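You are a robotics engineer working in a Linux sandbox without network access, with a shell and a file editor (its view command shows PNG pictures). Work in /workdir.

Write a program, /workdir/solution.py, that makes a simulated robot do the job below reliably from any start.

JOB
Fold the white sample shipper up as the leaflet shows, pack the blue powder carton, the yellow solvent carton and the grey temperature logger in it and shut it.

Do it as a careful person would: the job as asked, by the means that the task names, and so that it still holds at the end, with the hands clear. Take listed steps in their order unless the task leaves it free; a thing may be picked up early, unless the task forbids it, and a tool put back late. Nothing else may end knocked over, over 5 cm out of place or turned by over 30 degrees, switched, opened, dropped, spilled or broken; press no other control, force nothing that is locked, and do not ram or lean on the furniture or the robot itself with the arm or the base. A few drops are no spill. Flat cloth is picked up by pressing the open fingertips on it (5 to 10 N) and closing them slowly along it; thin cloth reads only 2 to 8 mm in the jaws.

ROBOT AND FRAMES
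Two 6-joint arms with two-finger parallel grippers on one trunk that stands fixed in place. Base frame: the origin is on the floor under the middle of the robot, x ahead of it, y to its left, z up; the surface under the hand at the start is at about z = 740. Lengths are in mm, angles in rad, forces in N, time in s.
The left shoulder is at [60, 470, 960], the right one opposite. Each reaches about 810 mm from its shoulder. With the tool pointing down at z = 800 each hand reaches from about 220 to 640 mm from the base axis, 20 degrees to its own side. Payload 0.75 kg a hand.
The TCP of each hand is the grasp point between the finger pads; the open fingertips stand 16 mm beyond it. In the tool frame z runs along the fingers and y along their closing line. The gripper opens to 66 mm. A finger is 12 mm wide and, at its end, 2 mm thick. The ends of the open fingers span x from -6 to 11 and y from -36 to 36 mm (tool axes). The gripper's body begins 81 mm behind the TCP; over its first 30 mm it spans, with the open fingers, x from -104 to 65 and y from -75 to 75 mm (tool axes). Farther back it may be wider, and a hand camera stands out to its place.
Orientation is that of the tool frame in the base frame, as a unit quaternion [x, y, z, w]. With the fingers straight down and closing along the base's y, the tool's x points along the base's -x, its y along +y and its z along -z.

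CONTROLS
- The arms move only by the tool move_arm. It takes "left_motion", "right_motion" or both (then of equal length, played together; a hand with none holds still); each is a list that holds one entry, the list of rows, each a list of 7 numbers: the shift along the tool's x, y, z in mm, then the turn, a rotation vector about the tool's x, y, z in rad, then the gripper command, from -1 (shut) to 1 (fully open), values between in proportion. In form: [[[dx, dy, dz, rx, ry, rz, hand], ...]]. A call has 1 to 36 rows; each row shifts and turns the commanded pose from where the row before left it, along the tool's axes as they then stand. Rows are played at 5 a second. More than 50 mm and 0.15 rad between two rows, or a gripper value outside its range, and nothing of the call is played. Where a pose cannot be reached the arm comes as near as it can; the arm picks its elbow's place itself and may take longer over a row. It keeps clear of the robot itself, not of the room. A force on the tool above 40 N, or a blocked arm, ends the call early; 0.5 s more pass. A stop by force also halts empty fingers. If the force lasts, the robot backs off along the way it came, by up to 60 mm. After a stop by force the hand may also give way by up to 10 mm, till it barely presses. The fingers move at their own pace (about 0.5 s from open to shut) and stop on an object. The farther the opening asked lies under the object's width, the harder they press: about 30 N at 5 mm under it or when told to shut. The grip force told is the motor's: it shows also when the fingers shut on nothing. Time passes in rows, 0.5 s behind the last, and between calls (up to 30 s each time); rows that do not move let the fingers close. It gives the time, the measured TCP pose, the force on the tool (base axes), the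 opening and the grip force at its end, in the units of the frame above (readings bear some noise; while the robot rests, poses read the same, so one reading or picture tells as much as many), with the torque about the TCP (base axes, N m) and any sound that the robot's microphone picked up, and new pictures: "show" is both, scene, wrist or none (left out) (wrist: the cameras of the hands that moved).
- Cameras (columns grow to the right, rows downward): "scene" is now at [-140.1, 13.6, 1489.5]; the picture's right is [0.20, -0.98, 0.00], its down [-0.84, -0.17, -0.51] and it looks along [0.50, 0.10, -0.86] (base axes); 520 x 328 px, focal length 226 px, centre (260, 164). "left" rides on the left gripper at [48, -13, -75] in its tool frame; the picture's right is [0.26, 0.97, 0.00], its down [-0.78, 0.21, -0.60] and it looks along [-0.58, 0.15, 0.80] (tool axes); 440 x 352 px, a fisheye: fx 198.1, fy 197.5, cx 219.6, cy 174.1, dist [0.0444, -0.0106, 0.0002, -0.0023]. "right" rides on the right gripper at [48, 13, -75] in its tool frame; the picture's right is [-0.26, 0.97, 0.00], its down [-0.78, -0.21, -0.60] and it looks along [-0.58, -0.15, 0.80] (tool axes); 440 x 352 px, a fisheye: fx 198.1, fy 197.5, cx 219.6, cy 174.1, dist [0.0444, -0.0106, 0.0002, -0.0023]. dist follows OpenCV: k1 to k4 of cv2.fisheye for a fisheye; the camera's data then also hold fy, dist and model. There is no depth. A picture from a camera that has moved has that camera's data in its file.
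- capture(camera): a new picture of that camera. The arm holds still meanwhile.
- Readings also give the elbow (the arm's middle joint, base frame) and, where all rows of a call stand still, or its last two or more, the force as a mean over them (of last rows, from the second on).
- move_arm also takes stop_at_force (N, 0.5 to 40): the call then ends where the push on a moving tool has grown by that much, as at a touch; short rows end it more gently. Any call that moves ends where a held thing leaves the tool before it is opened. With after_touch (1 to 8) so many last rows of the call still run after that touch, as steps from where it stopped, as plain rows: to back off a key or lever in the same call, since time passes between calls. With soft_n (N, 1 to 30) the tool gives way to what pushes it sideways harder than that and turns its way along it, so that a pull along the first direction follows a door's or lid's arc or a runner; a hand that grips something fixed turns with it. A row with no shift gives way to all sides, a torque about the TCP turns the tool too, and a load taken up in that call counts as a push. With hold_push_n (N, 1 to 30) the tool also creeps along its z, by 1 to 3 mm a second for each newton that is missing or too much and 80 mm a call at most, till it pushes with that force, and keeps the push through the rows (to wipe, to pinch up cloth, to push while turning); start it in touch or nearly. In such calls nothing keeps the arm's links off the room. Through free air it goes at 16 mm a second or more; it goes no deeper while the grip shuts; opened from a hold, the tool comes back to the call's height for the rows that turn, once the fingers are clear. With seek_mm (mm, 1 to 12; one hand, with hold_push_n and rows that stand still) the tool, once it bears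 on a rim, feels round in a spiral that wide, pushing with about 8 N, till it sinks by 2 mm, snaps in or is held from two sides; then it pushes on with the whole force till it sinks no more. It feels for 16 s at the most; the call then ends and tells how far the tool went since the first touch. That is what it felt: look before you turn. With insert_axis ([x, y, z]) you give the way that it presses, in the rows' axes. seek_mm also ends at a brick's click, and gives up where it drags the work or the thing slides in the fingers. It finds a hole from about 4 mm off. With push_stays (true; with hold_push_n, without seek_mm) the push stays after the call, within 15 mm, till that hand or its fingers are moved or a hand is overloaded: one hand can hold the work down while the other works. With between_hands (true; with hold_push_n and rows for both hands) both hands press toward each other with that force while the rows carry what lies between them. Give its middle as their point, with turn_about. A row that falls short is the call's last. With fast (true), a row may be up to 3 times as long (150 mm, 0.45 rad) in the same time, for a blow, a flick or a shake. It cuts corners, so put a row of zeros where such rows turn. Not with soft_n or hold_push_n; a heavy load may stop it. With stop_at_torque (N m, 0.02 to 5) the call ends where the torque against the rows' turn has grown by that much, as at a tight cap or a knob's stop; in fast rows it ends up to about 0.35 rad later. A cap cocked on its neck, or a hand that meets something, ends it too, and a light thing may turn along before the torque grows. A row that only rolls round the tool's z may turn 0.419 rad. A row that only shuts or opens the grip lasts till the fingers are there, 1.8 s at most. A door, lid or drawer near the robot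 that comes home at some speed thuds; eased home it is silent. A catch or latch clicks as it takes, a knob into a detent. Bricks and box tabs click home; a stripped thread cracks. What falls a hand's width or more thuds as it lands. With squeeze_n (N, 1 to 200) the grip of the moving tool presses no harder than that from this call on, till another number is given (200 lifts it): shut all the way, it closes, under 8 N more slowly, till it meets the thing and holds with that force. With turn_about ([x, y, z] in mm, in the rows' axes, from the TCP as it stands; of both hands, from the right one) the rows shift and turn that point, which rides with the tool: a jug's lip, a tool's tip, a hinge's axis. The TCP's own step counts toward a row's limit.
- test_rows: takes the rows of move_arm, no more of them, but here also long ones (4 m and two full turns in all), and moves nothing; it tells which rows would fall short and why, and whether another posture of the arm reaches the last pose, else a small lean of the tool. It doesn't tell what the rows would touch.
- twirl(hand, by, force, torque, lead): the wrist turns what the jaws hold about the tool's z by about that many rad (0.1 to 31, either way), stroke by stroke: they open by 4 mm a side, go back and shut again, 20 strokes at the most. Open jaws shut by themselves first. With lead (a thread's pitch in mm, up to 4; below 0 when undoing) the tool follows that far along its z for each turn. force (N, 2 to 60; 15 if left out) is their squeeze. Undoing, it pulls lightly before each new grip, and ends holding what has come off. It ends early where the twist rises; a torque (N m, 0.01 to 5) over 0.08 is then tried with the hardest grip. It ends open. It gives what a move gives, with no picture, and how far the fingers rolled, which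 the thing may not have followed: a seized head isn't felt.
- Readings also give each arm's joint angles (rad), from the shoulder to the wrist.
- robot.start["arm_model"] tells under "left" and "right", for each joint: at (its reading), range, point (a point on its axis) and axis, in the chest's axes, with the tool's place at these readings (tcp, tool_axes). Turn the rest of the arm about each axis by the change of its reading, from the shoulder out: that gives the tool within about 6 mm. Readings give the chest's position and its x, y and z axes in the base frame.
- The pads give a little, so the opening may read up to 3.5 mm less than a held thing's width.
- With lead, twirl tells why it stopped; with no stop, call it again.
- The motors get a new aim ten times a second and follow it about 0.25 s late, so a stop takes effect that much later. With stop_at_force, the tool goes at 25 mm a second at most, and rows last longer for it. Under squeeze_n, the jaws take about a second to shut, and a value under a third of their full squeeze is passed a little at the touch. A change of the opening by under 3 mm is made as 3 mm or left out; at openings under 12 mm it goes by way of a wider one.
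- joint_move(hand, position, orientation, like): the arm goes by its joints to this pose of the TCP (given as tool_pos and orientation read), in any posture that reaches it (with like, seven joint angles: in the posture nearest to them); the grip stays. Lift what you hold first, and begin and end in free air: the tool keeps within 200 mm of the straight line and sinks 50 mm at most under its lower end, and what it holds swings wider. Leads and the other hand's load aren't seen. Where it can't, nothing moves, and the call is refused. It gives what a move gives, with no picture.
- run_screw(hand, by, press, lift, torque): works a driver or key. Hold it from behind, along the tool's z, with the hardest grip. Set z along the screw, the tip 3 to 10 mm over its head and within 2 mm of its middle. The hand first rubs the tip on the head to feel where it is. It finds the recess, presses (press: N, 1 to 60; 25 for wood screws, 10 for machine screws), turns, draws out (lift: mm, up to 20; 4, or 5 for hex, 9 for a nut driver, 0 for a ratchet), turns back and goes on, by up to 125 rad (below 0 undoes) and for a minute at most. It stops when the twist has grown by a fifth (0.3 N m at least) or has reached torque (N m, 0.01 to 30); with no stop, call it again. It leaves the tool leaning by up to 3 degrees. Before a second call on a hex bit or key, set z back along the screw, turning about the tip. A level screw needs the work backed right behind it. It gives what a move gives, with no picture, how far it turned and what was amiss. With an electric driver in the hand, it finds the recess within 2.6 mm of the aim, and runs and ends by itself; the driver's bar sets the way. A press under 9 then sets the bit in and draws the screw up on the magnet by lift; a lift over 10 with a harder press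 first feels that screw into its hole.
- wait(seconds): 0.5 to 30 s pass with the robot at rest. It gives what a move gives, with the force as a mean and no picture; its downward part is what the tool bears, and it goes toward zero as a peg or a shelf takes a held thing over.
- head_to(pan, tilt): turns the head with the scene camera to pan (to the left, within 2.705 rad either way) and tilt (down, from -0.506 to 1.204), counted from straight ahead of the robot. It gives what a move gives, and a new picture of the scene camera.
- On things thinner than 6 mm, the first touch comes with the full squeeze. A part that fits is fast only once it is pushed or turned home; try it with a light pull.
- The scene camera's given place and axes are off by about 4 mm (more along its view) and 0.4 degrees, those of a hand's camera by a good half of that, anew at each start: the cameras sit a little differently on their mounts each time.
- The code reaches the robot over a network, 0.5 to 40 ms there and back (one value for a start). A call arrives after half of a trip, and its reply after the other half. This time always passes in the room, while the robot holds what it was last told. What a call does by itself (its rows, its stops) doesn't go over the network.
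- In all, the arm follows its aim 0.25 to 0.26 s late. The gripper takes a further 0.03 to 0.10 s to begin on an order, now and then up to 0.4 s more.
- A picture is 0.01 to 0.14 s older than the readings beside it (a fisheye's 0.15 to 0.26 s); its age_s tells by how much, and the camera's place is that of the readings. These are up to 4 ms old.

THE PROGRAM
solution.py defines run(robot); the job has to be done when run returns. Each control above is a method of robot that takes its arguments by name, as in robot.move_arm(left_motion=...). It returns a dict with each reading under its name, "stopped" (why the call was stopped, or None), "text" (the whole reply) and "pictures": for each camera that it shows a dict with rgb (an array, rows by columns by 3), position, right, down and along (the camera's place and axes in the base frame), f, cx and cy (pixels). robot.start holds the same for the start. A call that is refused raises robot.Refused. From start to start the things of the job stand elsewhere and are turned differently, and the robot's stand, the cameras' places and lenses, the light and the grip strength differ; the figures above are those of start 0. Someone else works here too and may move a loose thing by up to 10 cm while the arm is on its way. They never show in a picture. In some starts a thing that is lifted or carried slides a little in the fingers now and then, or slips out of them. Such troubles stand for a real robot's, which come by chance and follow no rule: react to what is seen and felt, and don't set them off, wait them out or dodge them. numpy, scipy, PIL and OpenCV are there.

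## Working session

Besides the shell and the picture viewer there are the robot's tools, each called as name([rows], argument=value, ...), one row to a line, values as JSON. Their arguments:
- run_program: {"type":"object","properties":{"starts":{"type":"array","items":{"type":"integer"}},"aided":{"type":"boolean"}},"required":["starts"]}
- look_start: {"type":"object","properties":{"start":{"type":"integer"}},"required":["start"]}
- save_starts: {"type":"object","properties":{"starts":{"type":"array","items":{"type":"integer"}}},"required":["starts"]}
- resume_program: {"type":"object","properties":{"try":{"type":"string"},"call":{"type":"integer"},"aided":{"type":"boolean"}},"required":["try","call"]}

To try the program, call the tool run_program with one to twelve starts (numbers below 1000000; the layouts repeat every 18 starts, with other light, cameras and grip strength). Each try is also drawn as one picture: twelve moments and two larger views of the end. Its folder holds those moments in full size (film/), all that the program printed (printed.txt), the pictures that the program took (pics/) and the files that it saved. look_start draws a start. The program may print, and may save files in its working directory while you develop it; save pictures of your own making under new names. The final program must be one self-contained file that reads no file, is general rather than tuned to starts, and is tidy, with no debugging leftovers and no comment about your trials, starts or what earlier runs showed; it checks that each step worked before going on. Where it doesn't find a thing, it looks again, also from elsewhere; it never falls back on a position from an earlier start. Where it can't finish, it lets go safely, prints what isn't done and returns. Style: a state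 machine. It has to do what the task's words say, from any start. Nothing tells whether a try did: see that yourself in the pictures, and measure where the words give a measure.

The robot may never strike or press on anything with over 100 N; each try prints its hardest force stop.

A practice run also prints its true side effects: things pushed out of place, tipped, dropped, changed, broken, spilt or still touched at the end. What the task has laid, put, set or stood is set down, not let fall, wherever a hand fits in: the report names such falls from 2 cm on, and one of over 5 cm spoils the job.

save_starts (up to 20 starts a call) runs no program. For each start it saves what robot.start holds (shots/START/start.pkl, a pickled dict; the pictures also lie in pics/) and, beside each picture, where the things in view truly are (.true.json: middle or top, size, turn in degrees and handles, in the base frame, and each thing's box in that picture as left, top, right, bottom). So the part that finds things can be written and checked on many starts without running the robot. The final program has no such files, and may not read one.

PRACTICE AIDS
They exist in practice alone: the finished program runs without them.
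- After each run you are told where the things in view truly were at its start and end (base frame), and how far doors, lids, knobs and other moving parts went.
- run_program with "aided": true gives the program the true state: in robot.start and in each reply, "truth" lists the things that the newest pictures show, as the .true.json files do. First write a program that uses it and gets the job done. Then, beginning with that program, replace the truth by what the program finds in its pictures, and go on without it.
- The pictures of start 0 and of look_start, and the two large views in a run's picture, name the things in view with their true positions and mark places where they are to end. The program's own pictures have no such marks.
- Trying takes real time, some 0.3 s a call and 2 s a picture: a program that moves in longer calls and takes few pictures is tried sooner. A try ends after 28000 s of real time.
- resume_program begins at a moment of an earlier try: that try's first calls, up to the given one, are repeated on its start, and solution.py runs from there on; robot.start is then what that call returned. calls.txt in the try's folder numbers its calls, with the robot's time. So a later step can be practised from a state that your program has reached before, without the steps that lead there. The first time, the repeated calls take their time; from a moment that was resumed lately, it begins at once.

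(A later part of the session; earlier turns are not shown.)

```bash
cd /workdir && cat fin/f_job.py
```

```text
# ---------------------------------------------------------------------------- the job

class State(enum.Enum):
    """The steps of the job; each value says what is left undone if the job ends there."""

    SURVEY = 'finding the blank'
    CALIBRATE = 'calibrating the arms'
    CLEAR = 'moving the items out of the way'
    PLACE = 'bringing the blank between the hands'
    SIDES = 'raising the sides'
    FRONT_EARS = 'folding the front ears in'
    BACK_EARS = 'folding the back ears in'
    FRONT_WALL = 'raising the front wall'
    LOCK = 'locking the inner wall'
    LID = 'raising the lid'
    TUCKS = 'folding the wings and the flap'
    PACK = 'packing the items'
    SHUT = 'shutting the lid'
    CHECK = 'checking the shipper'
    DONE = 'nothing'


# the right hand parks the items at its end of the table; the left hand passes on those that only it can take
PLACES = {'right': (range(310, 600, 15), (-244, -234, -330)), 'left': (range(300, 460, 30), (-30, 20))}
PARKING_Y = -205
EASY_REACH = np.array([420, -200, TABLE])
# how far off, and how far turned, the shipper is searched for
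NEARBY, ANYWHERE = (110, 40), (260, 180)
# the blank follows only this share of the fingertips' turn, and only after so many degrees
FOLLOWS, LOST_TURN = 0.85, 4
# the longest turn of one stroke while the blank is flat, and once its sides stand
LONG_STROKE, SHORT_STROKE = 62, 42
# x, y and yaw of the shipper at which both hands reach what a step needs
FRONT_EARS_STATION = (371, -32, 0)
BACK_EARS_STATION = (375, 40, 0)
FRONT_WALL_STATION = (375, 40, 0)
LID_STATION = (385, 10, 32)
FLAP_STATION = (385, 18, -40)
PACKING_STATION = (385, -30, 0)
# the items' places along the tray, in the order of packing
SLOTS = {'blue carton': -50, 'yellow carton': -4, 'logger': 46}
ROLLED = {'left side': 89, 'right side': 89, 'left front ear': 89, 'right front ear': 89,
          'front wall': 90, 'wall top': 82, 'inner wall': 97}
WALL_GUESSES = [dict(zip(FRONT_CHAIN, (angle, 0.8 * bend, 1.2 * bend)))
                for angle in range(0, 91, 10) for bend in range(0, 91, 10)]
RAISED = {'back wall': 42, 'lid': 0}
SPRUNG = {'back wall': 48, 'lid': 30}
AJAR = {'back wall': 82, 'lid': 72}
CLOSED = {'back wall': 87, 'lid': 93}

# guesses at the hinges that a step may have left at any angle when it went wrong
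AT_STAKE = {
    State.SIDES: [sweep('left side'), sweep('right side')],
    State.FRONT_EARS: [sweep('left side', 'left front ear'), sweep('right side', 'right front ear')],
    State.BACK_EARS: [sweep('left side', 'left back ear'), sweep('right side', 'right back ear')],
    State.FRONT_WALL: [WALL_GUESSES, sweep('left side')],
    State.LOCK: [WALL_GUESSES],
    State.LID: [sweep('right wing')],
    State.TUCKS: [sweep('right wing'), sweep('left wing'), sweep('flap')],
}
POSTURES = {
    State.LID: [RAISED, {'back wall': 22}, {'back wall': 0}],
    State.TUCKS: [RAISED],
    State.SHUT: [SPRUNG, RAISED, AJAR, CLOSED],
}


class Job(Workcell):
    """One method for each state; it does its step, checks it and gives the next state."""

    def __init__(self, robot):
        super().__init__(robot)
        self.state, self.packed, self.holding_tray = State.SURVEY, {}, False

    # ------------------------------------------------------------------------ getting ready

    def survey(self):
        """Find the blank and the table."""
        for arm in self.rig.arms:
            self.rig.settle(arm, arm.rest)
        self.box.expect({'x': 420, 'y': 200, 'yaw': 0}, 200)
        self.table = Table(self.locate([ANYWHERE]), self.box)
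        self.eyes.brink = self.table.front
        return State.CALIBRATE

    def calibrate_arms(self):
        self.calibrate(3)
        return State.CLEAR

    def room(self, point, item):
        """How far the other items are from a point."""
        return min(np.linalg.norm(other.pose.p - point) for other in self.items.values() if other is not item)

    def parked(self, item):
        return item.points()[:, 1].max() < PARKING_Y and item['x'] > 280 and self.room(item.pose.p, item) > 62

    def free_places(self, item, xs, ys):
        spots = [(x, y) for y in ys for x in xs
                 if self.table.margin((x, y)) > 29 and self.room((x, y, TABLE), item) > 84]
        return [on_table(x, y, yaw) for x, y in spots[:8] for yaw in (0, 180, 30, 210, -30, 150)]

    def draw_out(self, items):
        """Draw one of some items that cannot be gripped where they lie toward a free spot within easy reach."""
        for item, arm in itertools.product(items, (self.right, self.left)):
            spots = [spot for spot in (item.pose.p + 70 * level(way) for way in range(0, 360, 30))
                     if self.table.margin(spot) > 29 and self.room(spot, item) > 70
                     and np.linalg.norm(self.box.points() - spot, axis=1).min() > 45]
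            spots.sort(key=lambda spot: np.linalg.norm(spot - EASY_REACH))
            draw = Draw(self, arm, item, [Pose(spot, item.pose.R) for spot in spots], 0, 8)
            if draw.approach():
                draw.run()
                return self.withdraw()
        raise Setback('there is no way to grip an item')

    def clear(self):
        """Park one item that lies where the blank has to turn."""
        missing = self.find_items(SLOTS)
        if missing:
            raise Setback(f'the {missing[0]} is not to be seen')
        in_the_way = sorted((item for item in self.items.values() if not self.parked(item)), key=lambda item: item['y'])
        if not in_the_way:
            return State.PLACE
        for gap, arm, item in itertools.product(Carry.GAPS, (self.right, self.left), in_the_way):
            carry = Carry(self, arm, item, self.free_places(item, *PLACES[arm.side]), 42, gap)
            if carry.approach():
                carry.run()
                self.withdraw()
                return State.CLEAR
        self.draw_out(in_the_way)
        return State.CLEAR

    def drag(self, goal):
        """Draw the blank's middle to a goal with one fingertip."""
        to_box = self.box.pose.R.T
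        spot = BLANK_MIDDLE + to_box @ [np.clip(340 - (self.box.pose @ BLANK_MIDDLE)[0], -50, 50), 30, 0]
        heading, lean = 180 - self.box['yaw'], (to_box @ [0, 15, 0])[:2]
        self.hold_down(self.left, spot[:2], heading, lean, 22)
        self.feel(self.left, CARD)
        start, shift = self.over((*spot[:2], CARD), heading, lean), goal - self.box.pose @ BLANK_MIDDLE
        path = self.left.path().to(start, -12 * UP).press(4 * unit(shift) - 12 * UP, 1)
        self.rig.play(path.by(shift, 18).pause(2))
        self.box.expect(dict(zip('xy', self.box.pose.p + 0.85 * shift)), 20)
        self.lift_off(self.left)
        self.find_box({'scene': self.overview()}, 90, 35)

    def flat(self):
        return max(self.box['left side'], self.box['right side']) < 30

    def spoke(self, arm, turn, part):
        """The way from the blank's middle to a fingertip during a stroke, as nearly along the blank as can be."""
        spare = (LONG_STROKE - abs(turn)) / 2
        return -arm.sign * level(90 + np.clip(self.box['yaw'], -spare, spare) + turn * (part - 0.5))

    def levers(self, arm, turn):
        """How far from the blank's middle a fingertip may turn it, best first: far out, and off the creases.

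        Toward the front it stays well short of the tabs' slots, in which the shut fingers would wedge.
        """
        ways = np.array([self.spoke(arm, turn, part) for part in (0, 0.25, 0.5, 0.75)]) @ self.box.pose.R
        room, least = (72, 92) if self.flat() else (58, 82)
        longest = np.clip(room / max(*abs(ways[:, 0]), 0.1), least, 146)
        lengths = (76 if ways[:, 1].min() < -0.5 else longest) - np.arange(0, 30, 4)
        crease = self.box.crease('lid')[0][1] - BLANK_MIDDLE[1]
        return sorted(lengths, key=lambda length: -min(10, abs(length * ways[0, 1] - crease)))

    def sweep(self, arm, goal, turn):
        """The tool's poses along a fingertip's arc that turns the blank while its middle goes to a goal."""
        middle = self.box.pose @ BLANK_MIDDLE
        travel = np.linalg.norm(goal - middle) + abs(turn) * RAD * 120
        for lever, lean in itertools.product(self.levers(arm, turn), (-25, -12, -35)):
            spots = [middle + (goal - middle) * part + lever * self.spoke(arm, turn, part) + UP * CARD
                     for part in (0, *steps_to(0, travel, 9) / travel)]
            poses = [tips_at(spot, pointing(180, (np.interp(spot[0], (370, 500), (0, lean)), -20 * arm.sign)))
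                     for spot in spots]
            if all(arm.reaches(pose) for pose in (poses[0].shifted(67 * UP), *poses, poses[-1] @ Pose((0, 0, -70)))):
                return poses
        raise Unreachable(f'the {arm.side} hand cannot turn the blank')

    def stroke(self, goal, turn):
        """Turn the blank with a fingertip of each hand while its middle goes to a goal."""
        arms = self.rig.arms
        self.track(self.look(*(self.route(arm, self.sweep(arm, goal, turn)[0].shifted(67 * UP), 0) for arm in arms)))
        sweeps = [self.sweep(arm, goal, turn) for arm in arms]
        self.rig.play(*(arm.path().line(poses[0].shifted(12 * UP)).line(poses[0], 6)
                        for arm, poses in zip(arms, sweeps)))
        self.rig.play(*(arm.path().press(-10 * UP) for arm in arms), squeeze_n=200)
        for arm in arms:
            self.feel(arm, CARD)
        shift, paths = goal - self.box.pose @ BLANK_MIDDLE, [arm.path() for arm in arms]
        for path, poses in zip(paths, sweeps):
            for before, pose in zip(poses, poses[1:]):
                path.to(pose, 3 * unit(pose.p - before.p) - 10 * UP)
        self.rig.play(*(path.pause(2) for path in paths))
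        yaw = self.box['yaw'] + 0.6 * turn
        self.box.expect(dict(zip(POSE_KEYS, (*(goal - 0.3 * shift - rz(yaw) @ BLANK_MIDDLE)[:2], yaw))), 8)
        front, back = sorted((arm.path() for arm in arms), key=lambda path: path.pose.p @ self.box.pose.R[:, 1])
        views = self.look(*(path.press(NO_FORCE, 2).back(70) for path in (front, back.press(-10 * UP, 6))))
        self.find_box({'scene': views['scene']}, 60, 35)
        self.track(views)

    def slide(self, x, y, yaw, slack=1):
        """Bring the blank to a station while its middle panels still lie flat."""
        goal = on_table(x, y, yaw) @ BLANK_MIDDLE
        turning_place = np.array([np.clip(self.table.back - 245, 310, 430), 45, TABLE])
        for _ in range(12):
            middle, turn = self.box.pose @ BLANK_MIDDLE, wrap(yaw - self.box['yaw'])
            target = turning_place if abs(turn) > LONG_STROKE else goal
            if abs(turn) < 4 * slack and np.linalg.norm(goal - middle) < 9 * slack:
                return self.withdraw()
            within_reach = middle[0] > 285 and np.linalg.norm(middle - shoulder('right')) < 760
            if np.linalg.norm(target - middle) > 110 or not within_reach:
                self.withdraw()
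                self.drag(turning_place)
            else:
                needed = (abs(turn) + LOST_TURN * (abs(turn) > 4)) / FOLLOWS
                self.stroke(target, np.sign(turn) * min(needed, LONG_STROKE if self.flat() else SHORT_STROKE))
        raise Setback('the blank does not follow the fingertips')

    def sides_station(self):
        return np.clip(self.table.back - 255, 335, 400), 0, -55

    def place(self):
        self.slide(*self.sides_station())
        self.calibrate(5)
        return State.SIDES

    # ------------------------------------------------------------------------ the tray

    def sides(self):
        """Raise each side with one hand while the other holds the base down."""
        for worker, holder in (self.rig.arms, self.rig.arms[::-1]):
            if self.box[worker.side + ' side'] < SideWall.UPRIGHT - 12:
                self.slide(*self.sides_station())
                heading, lean = (180, (27, 0)) if holder is self.right else (-150, (-27, 13))
                self.hold_down(holder, (holder.sign * 26, SideWall.Y), heading, lean, 22)
                SideWall(self, worker).work()
                self.lift_off(holder)
                self.withdraw()
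        return State.FRONT_EARS

    def ears(self, worker, end, y):
        """Fold in the two ears at one end of the sides."""
        for side, sign in SIGN.items():
            ear = f'{side} {end} ear'
            if self.box[ear] < 72:
                pinch = Pinch(self, worker, ear, (sign * 111.5, y), 90 + 90 * sign, worker.sign)
                pinch.take(30, {side + ' side': 86, ear: max(0, self.box[ear])})
                pinch.fold(150, {side + ' side': 83})
                if self.box[ear] < 72:
                    raise Setback(f'the {ear} has sprung back')

    def front_ears(self):
        self.slide(*FRONT_EARS_STATION)
        self.hold_down(self.left, (0, 175), 130, (0, 25))
        self.ears(self.right, 'front', -89)
        self.lift_off(self.left)
        self.withdraw()
        return State.BACK_EARS

    def back_ears(self):
        self.slide(*BACK_EARS_STATION)
        self.hold_down(self.right, (0, -122), 180, (0, -34))
        self.ears(self.left, 'back', 86)
        self.lift_off(self.right)
        self.withdraw()
        return State.FRONT_WALL

    def rock(self, top=42):
        """Pin the front wall to the table and tip the rest up by the left side, which leaves the wall raised."""
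        self.hold_down(self.right, (15, -90), 180, (15, -30))
        pinch = Pinch(self, self.left, 'left side', (-113, 15), -25, 1)
        pinch.take(30, {'left side': 88})
        hinge = self.box.pose @ np.array([0, -59, 0])
        tipped = lambda angle: about(hinge, rot(level(self.box['yaw']) * angle)) @ pinch.pose()
        for first, last, rows in ((0, top, 25), (top, 22, 0)):
            path = self.left.path()
            for angle in steps_to(first, last, 4):
                path.line(tipped(angle))
            self.rig.play(path.pause(rows))
        self.rig.play(self.right.path().press(NO_FORCE, 2).by(self.box.pose.R @ [0, -45, 60]))
        path = self.left.path()
        for angle in steps_to(22, 0, 4):
            path.line(tipped(angle))
        self.rig.play(path)
        self.box.loosen(['left side'], 6)
        self.track(pinch.release(), [{'front wall': angle} for angle in (22, 10, 0)])

    def front_wall(self):
        """Stand the front wall up and roll the inner wall over the ears."""
        if self.rig.clicks or self.box['front wall'] > 72:
            self.box.expect(ROLLED, 3)
            return State.LOCK
        down = lambda: sum(self.box[hinge] for hinge in FRONT_CHAIN) < 12
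        self.slide(*FRONT_WALL_STATION, slack=1 if down() else 2)
        if down():
            self.rock()
        if down():
            raise Setback('the front wall stays down')
        self.hold_down(self.left, (-10, 47), -120, (0, 38))
        wall = InnerWall(self, self.right)
        if self.box['wall top'] + self.box['inner wall'] > 35:
            wall.roll_bent()
        else:
            wall.roll_flat()
        wall.seat()
        self.lift_off(self.right, self.left)
        self.box.expect(ROLLED, 3)
        self.withdraw()
        if not self.rig.clicks:
            self.inspect([{}], WALL_GUESSES)
        return State.FRONT_WALL

    def press_rim(self, x):
        """Press on the top of the front wall, which drives the tabs home."""
        arm, at = self.right, lambda z: self.over((x, RIM_Y + 1, z), 90)
        self.track(self.look(self.route(arm, at(RIM_Z + 45), 0)))
        path = arm.path().line(at(RIM_Z + 12)).line(at(RIM_Z + 3), 3)
        for push in (6, 12, 20):
            path.line(at(RIM_Z + 3 - push / 6), force=-push * UP).pause(2)
        self.rig.play(path)
        self.lift_off(arm)

    def lock(self):
        """Press the tabs into their slots until they have clicked."""
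        if self.box['front wall'] < 72:
            return State.FRONT_WALL
        for x in (0, -45, 45):
            if self.rig.clicks < 2:
                self.press_rim(x)
            if not self.rig.clicks:
                wall = InnerWall(self, self.right)
                wall.straddle()
                wall.seat()
                self.lift_off(self.right)
        if not self.rig.clicks:
            raise Setback('the tabs have not clicked home')
        self.box.expect(ROLLED, 3)
        self.withdraw()
        return State.LID

    # ------------------------------------------------------------------------ the lid

    def on_wall(self, z=20):
        return self.over((WALL_GRIP_X, RIM_Y, z), 180)

    def move_tray(self, x, y, yaw):
        """Pinch the front wall with the right hand, and slide the tray to a station."""
        arm = self.right
        if not self.holding_tray:
            self.track(self.look(self.route(arm, self.on_wall(85), 36)))
            self.rig.play(arm.path().line(self.on_wall(), 12).grip(0, 4), squeeze_n=200)
            if not 6 < self.rig.opening(arm) < 13:
                raise Setback('the front wall is not between the fingers')
            self.holding_tray = True
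        self.box.expect({'x': x, 'y': y, 'yaw': self.box['yaw'] + wrap(yaw - self.box['yaw'])}, 2)
        self.track(self.look(arm.path().press(-4 * UP, 1).line(self.on_wall(), 10)))

    def let_tray_go(self):
        self.rig.play(self.right.path().grip(30, 3).press(NO_FORCE, 1).back(65))
        self.holding_tray = False

    def wing(self, sign):
        side = 'left' if sign < 0 else 'right'
        return Pinch(self, self.left, side + ' wing', (sign * 109, 181), -90 - 28 * sign, -1)

    def lid(self):
        """Tip the tray to get the lid off the table, take it by a wing, raise it and fold that wing."""
        if self.box['back wall'] > 30:
            return State.TUCKS
        self.move_tray(*LID_STATION)
        edge = self.box.pose @ np.array([0, -60.5, 0])
        tipped = lambda angle: about(edge, rot(level(self.box['yaw']) * angle))
        path, pinch, start = self.right.path().press(NO_FORCE, 1), self.wing(1), self.box['back wall']
        for angle in steps_to(0, 22, 3):
            path.line(tipped(angle) @ self.on_wall())
        self.rig.play(path)
        pinch.take(56, carried=tipped(22))
        left, right = self.left.path(), self.right.path()
        for part in steps_to(0, 1, 0.06):
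            tilt = tipped(22 * max(0, 1 - 2 * part))
            left.to(tilt @ pinch.pose({'back wall': start + (90 - start) * part}))
            right.to(tilt @ self.on_wall(), -4 * part * UP)
        self.rig.play(left, right)
        self.rig.wait(6)
        path = self.left.path()
        for angle in steps_to(90, 52, 5):
            path.line(pinch.pose({'back wall': angle}))
        self.rig.play(path)
        self.box.expect({'back wall': 44}, 5)
        pinch.fold(153, {'back wall': 52})
        return State.TUCKS

    def tucks(self):
        """Fold the next wing or the flap; when all are folded, slide the tray to where it is packed."""
        flap = Pinch(self, self.left, 'flap', (-52, 232), -55, -1)
        for pinch, top, wall, station in ((self.wing(1), 153, 52, LID_STATION), (self.wing(-1), 153, 52, FLAP_STATION),
                                          (flap, 103, 46, FLAP_STATION)):
            if self.box[pinch.panel] < SPRING_BACK * top - 16:
                if abs(wrap(station[2] - self.box['yaw'])) > 10 or not self.holding_tray:
                    self.rig.play(self.route(self.left, self.left.rest))
                    self.move_tray(*station)
                pinch.take(50)
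                pinch.fold(top, {'back wall': wall})
                return State.TUCKS
        self.rig.play(self.route(self.left, self.left.rest))
        self.move_tray(*PACKING_STATION)
        self.let_tray_go()
        self.press_rim(0)
        self.withdraw()
        return State.PACK

    def peer_in(self, item):
        """Look for an item in the tray; tell whether it is there."""
        view = self.look(self.route(self.right, self.over((0, -15, 110), 90), OPEN))['right']
        self.withdraw()
        item.state.update(x=self.box['x'], y=self.box['y'])
        return match_item(view, item, 72, self.box.pose) > 0.3

    def put_in(self, item, gap):
        """Carry an item to its slot in the tray; tell whether there was a way to."""
        goals = [self.box.pose @ Pose((SLOTS[item.name] + x, y, CARD), rz(yaw))
                 for x, y, yaw in itertools.product((0, 3, -3), (2, 18, -12), (90, -90))]
        carry = Carry(self, self.right, item, goals, 56, gap)
        if not carry.approach():
            return False
        views = carry.run()
        if match_item(views['right'], item, 9, self.box.pose) < 0.1:
            raise Setback(f'the {item.name} is not in the tray')
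        self.track(views)
        self.withdraw()
        return True

    def pack(self):
        """Pack the next item; one that is not on the table may have fallen into the tray."""
        waiting = [name for name in SLOTS if name not in self.packed]
        if not waiting:
            return State.SHUT
        for name, place in self.packed.items():
            self.items[name].put(self.box.pose @ place)
        fallen_in = self.find_items(waiting)
        for name in fallen_in:
            if not self.peer_in(self.items[name]):
                raise Setback(f'the {name} is not to be seen')
        for gap, name in itertools.product(Carry.GAPS, fallen_in + waiting):
            place = lambda: self.box.pose.inverse() @ self.items[name].pose
            if self.put_in(self.items[name], gap) or name in fallen_in and abs(place().p[0] - SLOTS[name]) < 20:
                self.packed[name] = place()
                return State.PACK
        self.draw_out([self.items[name] for name in waiting if name not in fallen_in])
        return State.PACK

    def tuck_in(self):
        """Bring the lid down with the left hand and tuck the flap in with the right."""
        left, right, rig, in_box = self.left, self.right, self.rig, lambda vector: self.box.pose.R @ vector

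        def outside(panel, y, changes, gap=0):
            return self.box.pose.inverse() @ (self.box.frames(changes)[panel] @ np.array([0, y, -gap]))

        def on_lid(wall, lid, lean=40, width=55, gap=0):
            return self.over(outside('lid', 150, {'back wall': wall, 'lid': lid}, gap), 180, (0, lean), -width / 2 - 2)

        def on_flap(lid, flap, gap=0):
            return self.over(outside('flap', 231, {'back wall': 90, 'lid': lid, 'flap': flap}, gap), 180, (0, -42), 2)

        across_rim = lambda reach, z: self.over((0, RIM_Y + reach, z), 180, (0, -57), -2)
        behind = self.over((0, 230, 85), 180, (0, 69))
        self.track(self.look(self.route(right, across_rim(-10, 90), 0), self.route(left, behind, 0)))
        wall, lid = self.box['back wall'] - 3, min(self.box['lid'], 35)
        path = right.path().line(across_rim(12, 56)).line(across_rim(12, RIM_Z - 2), 4).press(-14 * UP)
        rig.play(path, squeeze_n=200)
        path = left.path().line(on_lid(wall, lid, 69, 0, 2), 12)
        for part in steps_to(0, 1, 0.125):
            path.line(on_lid(wall + (90 - wall) * part, lid + 10 * part, 69 - 24 * part, 0))
        for angle in steps_to(lid + 10, 58, 5.5):
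            width, lean = np.interp(angle - lid, (10, 40 - lid / 2), (0, 55)), np.interp(angle, (10, 40), (45, 40))
            path.grip(width).line(on_lid(90, angle, lean, width), force=in_box([0, -3 * cos(angle), -3 * sin(angle)]))
        rig.play(path)
        rig.play(right.path().press(NO_FORCE, 2).line(across_rim(10, 55), 4).line(across_rim(-40, 58)))
        rig.play(left.path().line(on_lid(90, 65), 2, -3 * UP).pause(2))
        path = right.path().line(on_flap(65, 50, 14)).line(on_flap(65, 58), 5)
        for angle in steps_to(58, 112, 7):
            path.line(on_flap(65, angle), force=in_box([0, 5, 0]))
        rig.play(path)
        lowering, tucking = left.path(), right.path()
        for angle in steps_to(65, 76, 2.2):
            lowering.to(on_lid(90, angle))
            tucking.to(on_flap(angle, 112 - 0.6 * (angle - 65)))
        rig.play(lowering, tucking)
        rig.play(right.path().press(NO_FORCE, 2).by(in_box([0, -20, 12]), 7).line(self.on_top(-50, 100)))

    def on_top(self, y, z):
        return self.over((0, y, z), 180, (0, -20))

    def shut(self):
        """Tuck the flap in, unless the lid is nearly down already, and press the lid home."""
        shift, turn = self.box.pose.distance(on_table(*PACKING_STATION))
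        if self.box['lid'] > 55:
            self.rig.play(self.route(self.right, self.on_top(-50, 110), 0))
        elif shift > 20 or turn > 8:
            self.move_tray(*PACKING_STATION)
            self.let_tray_go()
            return State.SHUT
        else:
            self.tuck_in()
        self.rig.play(self.right.path().line(self.on_top(-35, 75)).line(self.on_top(-38, 49), 5, -6 * UP).pause(4))
        self.lift_off(self.left)
        self.lift_off(self.right)
        return State.CHECK

    def check(self):
        """See that the lid stays down by itself, with nothing of the contents in sight."""
        self.box.expect(SPRUNG, 6)
        self.withdraw()
        self.rig.wait(5)
        views = self.inspect(POSTURES[State.SHUT])
        inside = self.box.pose @ np.insert(grid(1, 0.1) * [75, 48], 2, 34, axis=1)
        if any(sample(view.yellow, view.project(inside)).mean() > 0.01 for view in views.values()):
            self.find_box(views, 30, 10, [SPRUNG, RAISED])
        return State.DONE if all(abs(self.box[hinge] - angle) < 9 for hinge, angle in CLOSED.items()) else State.SHUT

    # ------------------------------------------------------------------------ the state machine

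    def let_go(self):
        """Open whatever pinches, and draw both hands back, a hand that holds the card down last."""
        self.holding_tray = False
        for arm in sorted(self.rig.arms, key=lambda arm: arm.force[2] < -15):
            opening = self.rig.opening(arm)
            astride = arm is self.right and self.state in (State.FRONT_WALL, State.LOCK)
            self.rig.regain(arm, OPEN if astride else min(OPEN, opening + 16) if opening > 0.8 else 0)

    def recover(self):
        """Let go, and find out anew where the shipper is and how it stands."""
        self.let_go()
        if self.table is not None:
            self.withdraw()
            postures = POSTURES.get(self.state, [{}])
            unfolded = self.state in (State.CALIBRATE, State.CLEAR, State.PLACE)
            self.locate([ANYWHERE] if unfolded else [NEARBY, ANYWHERE], postures)
            if self.state in AT_STAKE or self.state in POSTURES:
                self.inspect(postures, *AT_STAKE.get(self.state, ()))

    def run(self):
        steps = {State.SURVEY: self.survey, State.CALIBRATE: self.calibrate_arms, State.CLEAR: self.clear,
                 State.PLACE: self.place, State.SIDES: self.sides, State.FRONT_EARS: self.front_ears,
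                 State.BACK_EARS: self.back_ears, State.FRONT_WALL: self.front_wall, State.LOCK: self.lock,
                 State.LID: self.lid, State.TUCKS: self.tucks, State.PACK: self.pack, State.SHUT: self.shut,
                 State.CHECK: self.check}
        visits, upset = collections.Counter(), False
        while self.state is not State.DONE and visits[self.state] < 12:
            visits[self.state] += 1
            try:
                if upset:
                    self.recover()
                self.state, upset = steps[self.state](), False
            except (Setback, np.linalg.LinAlgError) as setback:
                print(f'Setback while {self.state.value}: {setback}.')
                upset = True
        if self.state is State.DONE:
            print('The shipper is folded, packed and shut.')
        else:
            with contextlib.suppress(Setback):
                self.let_go()
            print(f'Not done: {self.state.value} and all that follows.')


def run(robot):
    Job(robot).run()
```

```bash
cd /workdir && cat fin/d_cell.py
```

```text
# ---------------------------------------------------------------------------- looking and moving about

HEAD_PANS, HEAD_TILT = (0.1, -0.3, 0.5), 0.9
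POSE_KEYS = ('x', 'y', 'yaw')


def sweep(*hinges):
    """Guesses that take these hinges through all their angles."""
    return [dict(zip(hinges, angles)) for angles in itertools.product(range(0, 91, 10), repeat=len(hinges))]


class Workcell:
    """What is known of the things on the table, and the looks and moves that all steps share."""

    def __init__(self, robot):
        self.rig = Rig(robot)
        self.left, self.right = self.rig.arms
        self.eyes = Eyes(robot.start)
        self.box = Body('shipper', SHIPPER, CARD)
        self.items = {}
        self.table = None

    def views(self, reply):
        return {camera: self.eyes.view(camera, picture) for camera, picture in reply['pictures'].items()}

    def look(self, *paths):
        """Play the paths, let the arms come to rest and take pictures."""
        length = max(len(path.steps) for path in paths) + 3
        return self.views(self.rig.play(*(path.pause(length - len(path.steps)) for path in paths), show='both'))

    def overview(self, pan=HEAD_PANS[0]):
        return self.views(self.rig.call('head_to', pan=pan, tilt=HEAD_TILT))['scene']

    def vantage_views(self):
        """Views of the table from one place after another."""
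        for pan in HEAD_PANS:
            yield self.overview(pan)
        for arm, x in itertools.product(self.rig.arms[::-1], (300, 450)):
            place = Pose((x, -270 * arm.sign, 960), pointing(110 * -arm.sign))
            view = self.look(self.route(arm, place))[arm.side]
            self.withdraw()
            yield view

    def best_fit(self, views, guesses):
        """Fit the shipper to the views from the likeliest guesses at some of its hinges, and keep the best fit.

        The first guess stands unless another is clearly better. Gives the numbers of edge points
        that speak for the result and against it.
        """
        views, trials = list(views.values()), []
        agreement = lambda box, guess=None: np.sum([Outline(view, box, guess).agreement(view) for view in views], 0)
        others = guesses[1:]
        if len(others) > 3:
            others = sorted(others, key=lambda guess: agreement(self.box, guess) @ [-1, 1])[:3]
        for guess in [guesses[0], *others]:
            box = self.box.copy()
            box.loosen(('x', 'y'), 4)
            box.loosen(['yaw'], 2)
            box.loosen(box.hinges, 0.5)
            box.expect(guess, 6)
            matched, against = self.eyes.fit(box, views), agreement(box)[1]
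            trials.append((matched - 2 * against - 14 * bool(trials), matched, against, box))
        _, matched, against, self.box = max(trials, key=lambda trial: trial[0])
        return matched, against

    def track(self, views, guesses=({},)):
        """Follow the shipper in new views, which have to bear it out."""
        before = self.box
        matched, against = self.best_fit(views, guesses)
        if matched < 25 or against > 6 + matched / 12:
            self.box = before
            raise Setback('the shipper is not as it was expected')

    def find_box(self, views, reach, turn, postures=({},)):
        """Search for the shipper, in each of these postures, within a reach and a turn of where it was expected."""
        guesses = []
        for posture in postures:
            box = self.box.copy()
            box.state.update(posture)
            found = search(views['scene'], box, box['yaw'] + np.arange(-turn, turn + 1, 5), grid(reach, 6))
            if found and found[0][0] >= 10:
                guesses.append({**posture, **dict(zip(POSE_KEYS, found[0][1:]))})
        if not guesses:
            raise Setback('the shipper is not to be seen')
        self.best_fit(views, guesses)

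    def locate(self, spans, postures=({},)):
        """Search for the shipper ever more widely, and with the head turned other ways; give the view that shows it."""
        for pan in HEAD_PANS:
            view = self.overview(pan)
            for reach, turn in spans:
                with contextlib.suppress(Setback):
                    self.find_box({'scene': view}, reach, turn, postures)
                    return view
        raise Setback('the shipper is not to be seen')

    def inspect(self, postures, *groups):
        """Look at the shipper with every camera, and choose afresh from the postures and each group of guesses.

        The hands keep clear of the first posture, which is to be the tallest.
        """
        views = {}
        self.box.expect(postures[0], 6)
        for arm in self.rig.arms:
            for pose in self.viewpoints(arm, 1):
                views[arm.side] = self.look(self.route(arm, pose, OPEN))[arm.side]
                self.withdraw()
        views['scene'] = self.overview()
        self.find_box(views, 90, 25, postures)
        for guesses in groups:
            self.best_fit(views, [{hinge: self.box[hinge] for hinge in guesses[0]}, *guesses])
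        self.track(views)
        return views

    def find_items(self, names):
        """Find these items on the table, looking from elsewhere if need be; give those that do not show."""
        missing, others = list(names), [self.box]
        for view in self.vantage_views():
            for name in list(missing):
                item = make_item(name)
                if find_item(view, item, self.table, others):
                    self.items[name] = item
                    others.append(item)
                    missing.remove(name)
            if not missing:
                break
        return missing

    def in_tray(self, item):
        return self.box['front wall'] > 60 and (abs(self.box.pose.inverse() @ item.pose.p)[:2] < [85, 58]).all()

    def viewpoints(self, arm, count):
        """Poses, as unlike each other as can be, from which a hand's camera sees the blank."""
        middle, mount = self.box.pose @ BLANK_MIDDLE, self.eyes.mounts[arm.side]
        home, obstacles, options = bearing(shoulder(arm.side) - middle), self.obstacles(arm), []
        leans = [(0, 0)] + [25 * level(home + turn)[:2] for turn in (-90, 0, 90, 180)]
        for distance, turn, lean in itertools.product((230, 310, 400, 480), range(-105, 106, 35), leans):
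            R = pointing(home + turn, lean)
            pose = Pose(middle - R @ (mount.R[:, 2] * distance + mount.p), R)
            try:
                q = arm.solve(pose)
            except Unreachable:
                continue
            if pose.p[2] > TABLE + 90 and arm.clearance(q, OPEN, obstacles) > 40:
                options.append((distance, q, pose))
        options = [option for option in options if option[0] <= options[min(len(options) - 1, 30)][0]]
        chosen = options[:1]
        while len(chosen) < min(count, len(options)):
            chosen.append(max(options, key=lambda option: min(
                np.linalg.norm((option[1] - other[1]) * [3, 2, 2, 1, 1, 0.5]) for other in chosen)))
        return [pose for _, _, pose in sorted(chosen, key=lambda option: option[1][5])]

    def calibrate(self, count):
        """Learn the errors of joints and cameras from views of the flat blank."""
        views = []
        for arm in self.rig.arms:
            for pose in self.viewpoints(arm, count):
                reply = self.rig.play(self.route(arm, pose, OPEN).pause(3), show='wrist')
                views.append(self.views(reply)[arm.side])
            self.withdraw()
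        before, scene = self.box.pose, self.overview()
        self.track({'scene': scene})
        if max(self.box.pose.distance(before)) > 5:
            raise Setback('the blank has moved')
        views = [view for view in views if align(view, self.box)]
        self.box.expect({key: self.box[key] for key in POSE_KEYS}, 20)
        self.eyes.fit(self.box, [scene] + views, (14, 10, 6, 3, 2, 2), learn=True)
        self.take_offsets()

    def take_offsets(self):
        for arm in self.rig.arms:
            arm.offsets = self.eyes.joint_offsets(arm.side)

    def feel(self, arm, height, beside=0):
        """Learn from a fingertip that rests on a surface of known height."""
        tool, corners = self.rig.tool(arm), cuboid((0, 10), (beside - 1, beside + 1), (16,))
        lowest = corners[(tool @ corners)[:, 2].argmin()]
        miss = TABLE + height - (tool @ lowest)[2]
        if abs(miss) < 10:
            self.eyes.learn_height(arm.side, arm.jacobian(self.rig.joints(arm), lowest)[2] * RAD, miss)
            self.take_offsets()

    def obstacles(self, arm, besides=None):
        other = self.left if arm is self.right else self.right
        things = [item.points() for name, item in self.items.items() if name != besides]
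        raised = self.box.points()
        return np.vstack([other.points(), self.table.wall, raised[raised[:, 2] > TABLE + 6], *things])

    def route(self, arm, goal, width=None):
        """A free path through the air."""
        start, obstacles, best = arm.path().pose, self.obstacles(arm), (0, None)
        width = arm.width if width is None else width
        over_start, over_goal, behind_goal = start.shifted(60 * UP), goal.shifted(60 * UP), goal @ Pose((0, 0, -70))
        detours = [[], [over_goal], [over_start], [over_start, over_goal], [behind_goal],
                   [start.shifted(130 * UP), goal.shifted(130 * UP)], [arm.rest], [over_start, arm.rest, behind_goal]]
        at_ends = min(arm.clearance(q, width, obstacles) for q in (arm.q, arm.solve(goal)))
        for detour in detours:
            path = arm.path().grip(width)
            try:
                for pose in detour + [goal]:
                    path.swing(pose)
            except Unreachable:
                continue
            gap = path.gaps(obstacles).min()
            if gap >= min(20, at_ends - 1):
                return path
            best = max(best, (gap, path), key=lambda entry: entry[0])
        if best[1] is None:
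            raise Unreachable(f'the {arm.side} hand has no free way to {goal.p.round()}')
        return best[1]

    def withdraw(self):
        """Take both hands to their places of rest."""
        away = [arm for arm in self.rig.arms if max(arm.path().pose.distance(arm.rest)) > 30]
        if away:
            self.rig.play(*(self.route(arm, arm.rest) for arm in away))

    def over(self, point, heading, lean=(0, 0), beside=0):
        """A pose with the fingers down, given in the box frame."""
        return self.box.pose @ tips_at(point, pointing(heading, lean), beside)

    def hold_down(self, arm, spot, heading, lean, push=20):
        """Press the card on the table with the shut fingertips."""
        at = lambda height: self.over((*spot, height), heading, lean)
        self.track(self.look(self.route(arm, at(70), 0)))
        self.rig.play(arm.path().line(at(15)).line(at(CARD), 6).press(-push * UP), squeeze_n=200)

    def lift_off(self, *arms):
        self.rig.play(*(arm.path().press(NO_FORCE, 2).back(60) for arm in arms))
```

```bash
cd /workdir && cat fin/c_arm.py && ls runs | tail -8 && cat tmp/rq.py
```

```text
# ---------------------------------------------------------------------------- the arms

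OPEN = 66.0
TIP = np.array([5.0, 0.0, 16.0])
PLATE_EDGE, PLATE_TOP = 185.0, 832.0
NO_FORCE = np.zeros(3)
ROWS_PER_CALL = 36
STRETCHED = 42


class Setback(Exception):
    """A step has not worked."""


class Unreachable(Setback):
    """A planned motion is beyond the arm, or its way is not free."""


class Slip(Setback):
    """The robot has stopped, and dropped its commanded poses, because something left the fingers."""


def pointing(heading, lean=(0, 0)):
    """Fingers down, the tool's x toward the heading, and the wrist leaning toward x and y."""
    return rot([-lean[1], lean[0], 0]) @ rz(heading) @ np.diag([1.0, -1.0, -1.0])


def tips_at(point, R, beside=0):
    """The tool pose that has the fingertips' middle, or a spot beside it on the closing line, at a point."""
    return Pose(np.asarray(point) - R @ (TIP + [0, beside, 0]), R)


def steps_to(first, last, step):
    """Evenly spaced values that lead from the first to the last, without the first."""
    return np.linspace(first, last, max(1, int(np.ceil(abs(last - first) / step))) + 1)[1:]


def cuboid(xs, ys, zs):
    return np.array(list(itertools.product(xs, ys, zs)), float)


def plate_gap(points):
    """How far points stay in front of the plate that carries the arms, or above it."""
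    return np.maximum(points[:, 0] - PLATE_EDGE, points[:, 2] - PLATE_TOP).min()


@functools.lru_cache(maxsize=None)
def hand_shape(width):
    """The gripper in its tool frame: the faces of its convex parts, and points all over them."""
    finger = np.vstack([cuboid((0, 10), (0, 2), (16,)), cuboid((-26, 28), (0, 28), (-55,)),
                        cuboid((-22, 20), (4, 26), (-80,))]) + [0, width / 2, 0]
    parts = [finger, finger * [1, -1, 1],
             cuboid((-18, 15), (-75, 75), (-103, -80)), cuboid((-35, 22), (-28, 28), (-215, -95)),
             cuboid((-104, -35), (-22, 22), (-142, -97)), cuboid((15, 64), (-24, 24), (-96, -70))]
    between = np.array([a + (b - a) * k / 8 for part in parts for a, b in itertools.combinations(part, 2)
                        for k in range(1, 8)])
    between = between[np.unique((between / 14).round(), axis=0, return_index=True)[1]]
    return [np.unique(ConvexHull(part).equations.round(4), axis=0) for part in parts], np.vstack(parts + [between])


class Arm:
    """One arm's planned state, and the commands that get its soft, sticky joints there.

    Joint angles are kept as they would read; `offsets` lead from them to the true angles. The tables
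    give each joint's stiffness (N m per degree) and how far weight and friction leave it behind its aim.
    """

    STIFFNESS = np.array([146, 250, 230, 60, 100, 10.4]) * RAD
    SAG = np.array([0, 0.19, 0.12, 1.0, 0.4, 0])
    DRY_FRICTION = np.array([0.13, 0.38, 0.36, 0.1, 0.2, 0.1])
    LOAD_FRICTION = np.array([0, 0.105, 0, 0, 0, 0])

    def __init__(self, side):
        self.side, self.sign = side, SIGN[side]
        self.offsets, self.slip = np.zeros(6), np.zeros(6)
        self.q = self.command = None
        self.width, self.force = OPEN, NO_FORCE
        self.rest = Pose((290, -450 * self.sign, 1000), pointing(180))

    def path(self):
        return Path(self)

    def pose_at(self, q):
        return forward(self.side, q + self.offsets)

    def solve(self, pose):
        q = inverse(self.side, pose)
        if q is None or (q - self.offsets < JOINT_LOW).any() or (q - self.offsets > JOINT_HIGH).any():
            raise Unreachable(f'the {self.side} arm does not reach {pose.p.round()}')
        return q - self.offsets

    def jacobian(self, q, point=TIP):
        """How a point of the tool moves, and how the tool turns, with each joint (per radian)."""
        tool, axes, origins = chain(self.side, q + self.offsets)
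        return np.vstack([np.cross(axes, tool @ point - origins).T, axes.T])

    def points(self):
        """Points all over the hand and the forearm."""
        tool, _, origins = chain(self.side, self.q + self.offsets)
        forearm = np.linspace(origins[2], origins[3], 15)[:, None] + cuboid(*[(-22, 22)] * 3)
        return np.vstack([tool @ hand_shape(2 * round(self.width / 2))[1], forearm.reshape(-1, 3)])

    def clears_plate(self, q, width):
        """Whether the hand keeps off the robot's plate, both truly and as the robot reckons."""
        own = hand_shape(2 * round(width / 2))[1]
        return all(plate_gap(forward(self.side, angles) @ own) > 4 for angles in (q, q + self.offsets))

    def reaches(self, pose):
        """Whether the shut hand can take a pose, off the joints' limits and off the robot's plate."""
        try:
            q = self.solve(pose)
        except Unreachable:
            return False
        return min(*(q - JOINT_LOW), *(JOINT_HIGH - q)) > 1 and self.clears_plate(q, 0)

    def clearance(self, q, width, points):
        """The gap between the hand or forearm and these points, the robot's plate or the table."""
        tool, _, origins = chain(self.side, q + self.offsets)
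        faces, own = hand_shape(2 * round(width / 2))
        placed = tool @ own
        gaps = [plate_gap(placed) + 10, placed[own[:, 2] < -50, 2].min() - TABLE]
        local = tool.inverse() @ points
        local = local[np.linalg.norm(local - [0, 0, -100], axis=1) < 190]
        gaps += [(local @ part[:, :3].T + part[:, 3]).max(1).min(initial=60) for part in faces]
        way = unit(origins[3] - origins[2])
        nearest = origins[2] + np.clip((points - origins[2]) @ way, 0, FOREARM)[:, None] * way
        return min(*gaps, np.linalg.norm(points - nearest, axis=1).min(initial=100) - 35)

    def aim(self, q, force, lead):
        """The pose to command so that the arm stands at q and its fingertips exert the force."""
        self.slip = np.clip(self.slip + lead + (q - self.q) / 0.1, -1, 1)
        self.q, self.force = q, force
        tool, axes, origins = chain(self.side, q)
        masses = ((1, origins[1:3].mean(0), 0.8), (2, origins[2:4].mean(0), 0.7),
                  (5, origins[3] + tool.R[:, 2] * 70, 0.9))
        weight = sum(np.cross(axes, centre - origins)[:, 2] * (np.arange(6) <= link) * mass
                     for link, centre, mass in masses) * -9.81e-3
        push = force @ self.jacobian(q)[:3] / 1000
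        friction = self.slip * (self.DRY_FRICTION + self.LOAD_FRICTION * abs(weight - push))
        return forward(self.side, q - self.SAG * weight + push / self.STIFFNESS + friction)

    def row(self, target, width):
        """The row of move_arm that takes the commanded pose to the target."""
        step = self.command.inverse() @ target
        self.command, self.width = target, width
        return [float(value) for value in (*step.p, *rotvec(step.R) * RAD, 2 * width / OPEN - 1)]


class Path:
    """A motion of one arm, built up row by row: joint angles, opening and force at the fingertips."""

    def __init__(self, arm):
        self.arm, self.q, self.width, self.force = arm, arm.q, arm.width, arm.force
        self.steps = []

    @property
    def pose(self):
        return self.arm.pose_at(self.q)

    def _add(self, q, lead=0):
        self.q = q
        self.steps.append((q, self.width, self.force, lead))

    def to(self, pose, force=None):
        """One row to a pose close by."""
        q = self.arm.solve(pose)
        if abs(q - self.q).max() > 60:
            raise Unreachable(f'the {self.arm.side} wrist would flip over')
        self.force = self.force if force is None else np.array(force, float)
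        self._add(q)
        return self

    def line(self, pose, step=25, force=None):
        start, first = self.pose, self.force
        shift, turn = start.distance(pose)
        for part in steps_to(0, 1, 1 / max(shift / step, turn / min(6.3, 0.57 * step), 1)):
            self.to(start.toward(pose, part), None if force is None else first + (force - first) * part)
        return self

    def by(self, shift, step=25):
        return self.line(self.pose.shifted(shift), step)

    def back(self, distance):
        """Withdraw along the fingers."""
        return self.by(-distance * self.pose.R[:, 2])

    def swing(self, pose):
        """Go to a pose by the joints."""
        start, goal = self.q, self.arm.solve(pose)
        poses = [self.arm.pose_at(q) for q in np.linspace(start, goal, 9)]
        pace = (np.array([a.distance(b) for a, b in zip(poses, poses[1:])]) / [40, 7.8]).max()
        for part in steps_to(0, 1, 1 / max(8 * pace, 1)):
            self._add(start + (goal - start) * part)
        return self

    def grip(self, width, rows=0):
        self.width = width
        return self.pause(rows)

    def press(self, force, rows=3):
        """Change the force at the fingertips without moving."""
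        for value in np.linspace(self.force, force, rows + 1)[1:]:
            self.force = value
            self._add(self.q)
        return self

    def ease(self, way, rows):
        """Take up the joints' friction for a motion that will set off this way."""
        lead = np.sign(np.linalg.solve(self.arm.jacobian(self.q), [*way, 0, 0, 0]).round(5)) * 2 / rows
        for _ in range(rows):
            self._add(self.q, lead)
        return self

    def pause(self, rows):
        for _ in range(rows):
            self._add(self.q)
        return self

    def gaps(self, points):
        return np.array([self.arm.clearance(q, width, points) for q, width, _, _ in self.steps])


class Rig:
    """Plays paths on the robot and keeps its newest readings."""

    def __init__(self, robot):
        self.robot, self.reply, self.clicks = robot, robot.start, 0
        self.left, self.right = self.arms = Arm('left'), Arm('right')

    def call(self, name, **arguments):
        try:
            reply = getattr(self.robot, name)(**arguments)
        except self.robot.Refused as refusal:
            raise Unreachable(str(refusal)) from None
        self.reply = {**self.reply, **reply}
        self.clicks += sum(line.count('click') for line in reply['text'].splitlines() if line.startswith('heard'))
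        return reply

    def joints(self, arm):
        return np.delete(self.reply[arm.side + '_joint angles'], 2) / RAD

    def tool(self, arm):
        """Where the tool truly is, by the readings."""
        return arm.pose_at(self.joints(arm))

    def opening(self, arm):
        return self.reply[arm.side + '_width']

    def command(self, arm, pose):
        """Go to a pose by the robot's own planner, which makes the commanded pose known."""
        like = np.insert(arm.solve(pose), 2, 0) * RAD
        reply = self.call('joint_move', hand=arm.side, position=pose.p.tolist(),
                          orientation=Rotation.from_matrix(pose.R).as_quat().tolist(), like=like.tolist())
        if reply['stopped']:
            raise Setback(f"a move ended early: {reply['stopped']}")
        arm.command = pose

    def settle(self, arm, pose):
        """Start afresh from a pose in free air."""
        self.command(arm, pose)
        arm.q, arm.force, arm.slip = self.joints(arm), NO_FORCE, np.zeros(6)

    def regain(self, arm, width):
        """After a move that ended early: set the opening, draw back from wherever the hand is, and settle."""
        tool, grip = read_tool(self.reply, arm.side), 2 * width / OPEN - 1
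        inward = unit(shoulder(arm.side) - tool.p) * (self.joints(arm)[2] < STRETCHED)
        away = unit(tool.R[2] - UP + tool.R.T @ inward) * 15 * (tool.p[2] < TABLE + 190)
        rows = [[0, 0, 0, 0, 0, 0, grip]] * 4 + [[*away.tolist(), 0, 0, 0, grip]] * 5
        self.call('move_arm', squeeze_n=200, **{arm.side + '_motion': [rows]})
        arm.width = width
        try:
            self.settle(arm, read_tool(self.reply, arm.side).shifted(12 * UP))
        except Unreachable:
            self.settle(arm, arm.rest)

    def set_down(self, arm):
        """Lower what a hand holds until it touches."""
        tool = read_tool(self.reply, arm.side)
        count = int(np.clip((tool.p[2] - TABLE - 20) / 5, 1, ROWS_PER_CALL))
        rows = [[*(-5 * tool.R[2]).tolist(), 0, 0, 0, -1]] * count
        self.call('move_arm', stop_at_force=15, **{arm.side + '_motion': [rows]})

    def play(self, *paths, show='none', **options):
        """Play a path of one hand, or one of each hand together."""
        length = max(len(path.steps) for path in paths)
        motions = {path.arm.side + '_motion': [] for path in paths}
        for steps in zip(*(path.pause(length - len(path.steps)).steps for path in paths)):
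            moves = [(path.arm, path.arm.command, path.arm.aim(q, force, lead), width)
                     for path, (q, width, force, lead) in zip(paths, steps)]
            pieces = int((np.array([start.distance(end) for _, start, end, _ in moves]) / [49, 8.5]).max()) + 1
            for (arm, start, end, width), rows in zip(moves, motions.values()):
                rows += [arm.row(start.toward(end, (k + 1) / pieces), width) for k in range(pieces)]
        while rows:
            part = {name: [rows[:ROWS_PER_CALL]] for name, rows in motions.items()}
            for rows in motions.values():
                del rows[:ROWS_PER_CALL]
            reply = self.call('move_arm', show='none' if rows else show, **options, **part)
            short = [line for line in reply['text'].splitlines() if 'out of reach' in line]
            if 'left the tool' in (reply['stopped'] or ''):
                raise Slip('something has left the fingers')
            if reply['stopped'] or short:
                raise Setback(f"a move ended early: {reply['stopped'] or short[0]}")
        return reply

    def wait(self, seconds):
        self.call('wait', seconds=seconds)
084_start1005
084_start195
084_start202
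084_start705
085_start1005
085_start195
085_start213
085_start231
import pickle,sys,numpy as np
f=open('runs/'+sys.argv[1]+'/replies.pkl','rb');s=sys.argv[4]
while 1:
    try: n,name,w,kw,r,t=pickle.load(f)
    except EOFError: break
    if int(sys.argv[2])<=n<=int(sys.argv[3]):
        b=[(x['centre'][:2],x['yaw']) for x in t or [] if x['name']=='white sample shipper']
        print(n,w[-22:],r.get(s+'_tool_pos'),r.get(s+'_contact_force'),np.degrees(np.delete(r[s+'_joint angles'],2)).round(),len(kw.get(s+'_motion',[[]])[0]),b)
```

```bash
cd /workdir && for r in runs/085*; do echo $r; grep -n -i "force\|setback\|stroke" $r/log.txt | head -12; done; cat tmp/strokes.py | head -50
```

```text
runs/085_start1005
21:37 slide.stroke 378-0 at 364 27 7 err -2 6 1 
22:39 stroke.feel left miss -0.6
23:39 stroke.feel right miss -0.7
24:40 SETBACK [('place', 1870), ('slide', 1863), ('stroke', 1840), ('play', 1023)]
25:Setback while bringing the blank between the hands: a move ended early: stopped in row 3 (left hand): the force on the tool passed its limit at 40 N (the readings are from after the stop); the commanded pose is now the measured one.
28:47 slide.stroke 367-0 at 362 27 5 err -3 6 0 
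29:49 stroke.feel left miss -0.9
30:49 stroke.feel right miss 0.3
31:51 stroke.find_box 156-0 at 360 -15 -44 err -5 1 1 
32:51 slide.stroke 336-0 at 360 -15 -44 err -3 5 1 
33:52 slide.stroke 330-0 at 360 -15 -44 err -2 6 1 
34:54 stroke.feel left miss 1.4
runs/085_start195
21:37 slide.stroke 353-0 at 336 34 3 err -3 8 1 
22:39 stroke.feel left miss -0.5
23:39 stroke.feel right miss -2.2
24:41 stroke.find_box 150-0 at 339 -10 -41 err -5 3 1 
25:41 slide.stroke 348-0 at 339 -10 -41 err -2 7 1 
26:42 slide.stroke 335-0 at 339 -10 -41 err -2 7 1 
27:44 stroke.feel left miss 1.0
28:44 stroke.feel right miss -0.2
29:46 stroke.find_box 133-0 at 333 -4 -56 err -5 2 1 
30:46 slide.stroke 329-0 at 333 -4 -56 err -2 6 1 
runs/085_start213
21:37 slide.stroke 351-0 at 340 43 6 err -3 6 1 
22:39 stroke.feel left miss -0.4
23:39 stroke.feel right miss -0.9
24:40 SETBACK [('place', 1870), ('slide', 1863), ('stroke', 1840), ('play', 1023)]
25:Setback while bringing the blank between the hands: a move ended early: stopped in row 5 (left hand): the force on the tool passed its limit at 40 N (the readings are from after the stop); the commanded pose is now the measured one.
28:47 slide.stroke 353-0 at 333 31 -2 err -2 6 0 
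29:49 stroke.feel left miss -0.4
30:49 stroke.feel right miss 0.3
31:51 stroke.find_box 139-0 at 336 -9 -49 err -4 5 1 
32:51 slide.stroke 338-0 at 336 -9 -49 err -2 5 1 
33:52 slide.stroke 335-0 at 336 -9 -49 err -2 5 1 
34:54 stroke.feel left miss 0.8
runs/085_start231
21:37 slide.stroke 358-0 at 346 33 6 err -2 7 1 
22:39 stroke.feel left miss -0.7
23:39 stroke.feel right miss 1.1
24:41 stroke.find_box 147-0 at 346 -14 -39 err -5 5 -0 
25:41 slide.stroke 338-0 at 346 -14 -39 err -2 7 0 
26:42 slide.stroke 326-0 at 346 -14 -39 err -1 8 0 
27:44 stroke.feel left miss 1.0
28:44 stroke.feel right miss -0.4
29:46 stroke.find_box 143-0 at 336 -6 -57 err -5 4 0 
30:46 slide.stroke 325-0 at 336 -6 -57 err -2 6 0 
import pickle,glob,sys,re,numpy as np
V=len(sys.argv)>2
for d in sorted(glob.glob('runs/'+sys.argv[1])):
    f=open(d+'/replies.pkl','rb');R=[];box=None
    while 1:
        try: n,name,w,kw,r,t=pickle.load(f)
        except EOFError: break
        for x in t or []:
            if x['name']=='white sample shipper': box=x
        R.append((n,w,kw,r,box))
    out=[]
    for i,(n,w,kw,r,b) in enumerate(R):
        if w.endswith('slide.stroke') and 'squeeze_n' in kw and i+2<len(R) and not R[i+1][3]['stopped']:
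            a,c=r,R[i+1][3];b2=R[i+2][4]
            ang=lambda r:np.degrees(np.arctan2(*(np.array(r['left_tool_pos'])-r['right_tool_pos'])[1::-1]))
            turn=ang(c)-ang(a);got=(b2['yaw']-b['yaw']+180)%360-180
            if abs(turn)>25: out.append(f'{got/turn:.2f}')
            if V: print(n,f'{turn:.0f} {got:.0f}',*[np.round(x[s+'_contact_force']).astype(int) for s in('left','right') for x in(a,c)],[x[s+'_tool_pos'][2] for s in('left','right') for x in(a,c)])
    ff=[r['right_finger_force'] for n,w,kw,r,b in R if w=='pack.put_in']
    lifts=sum(w.endswith('work.bite') for n,w,kw,r,b in R)//2,sum(w.endswith('turn_over') for n,w,kw,r,b in R)//3
    print(d[5:],*out,'| strokes',sum(w.endswith('slide.stroke') for n,w,kw,r,b in R)//5,'grip',max(ff,default=0),'bites/turns',lifts)
```

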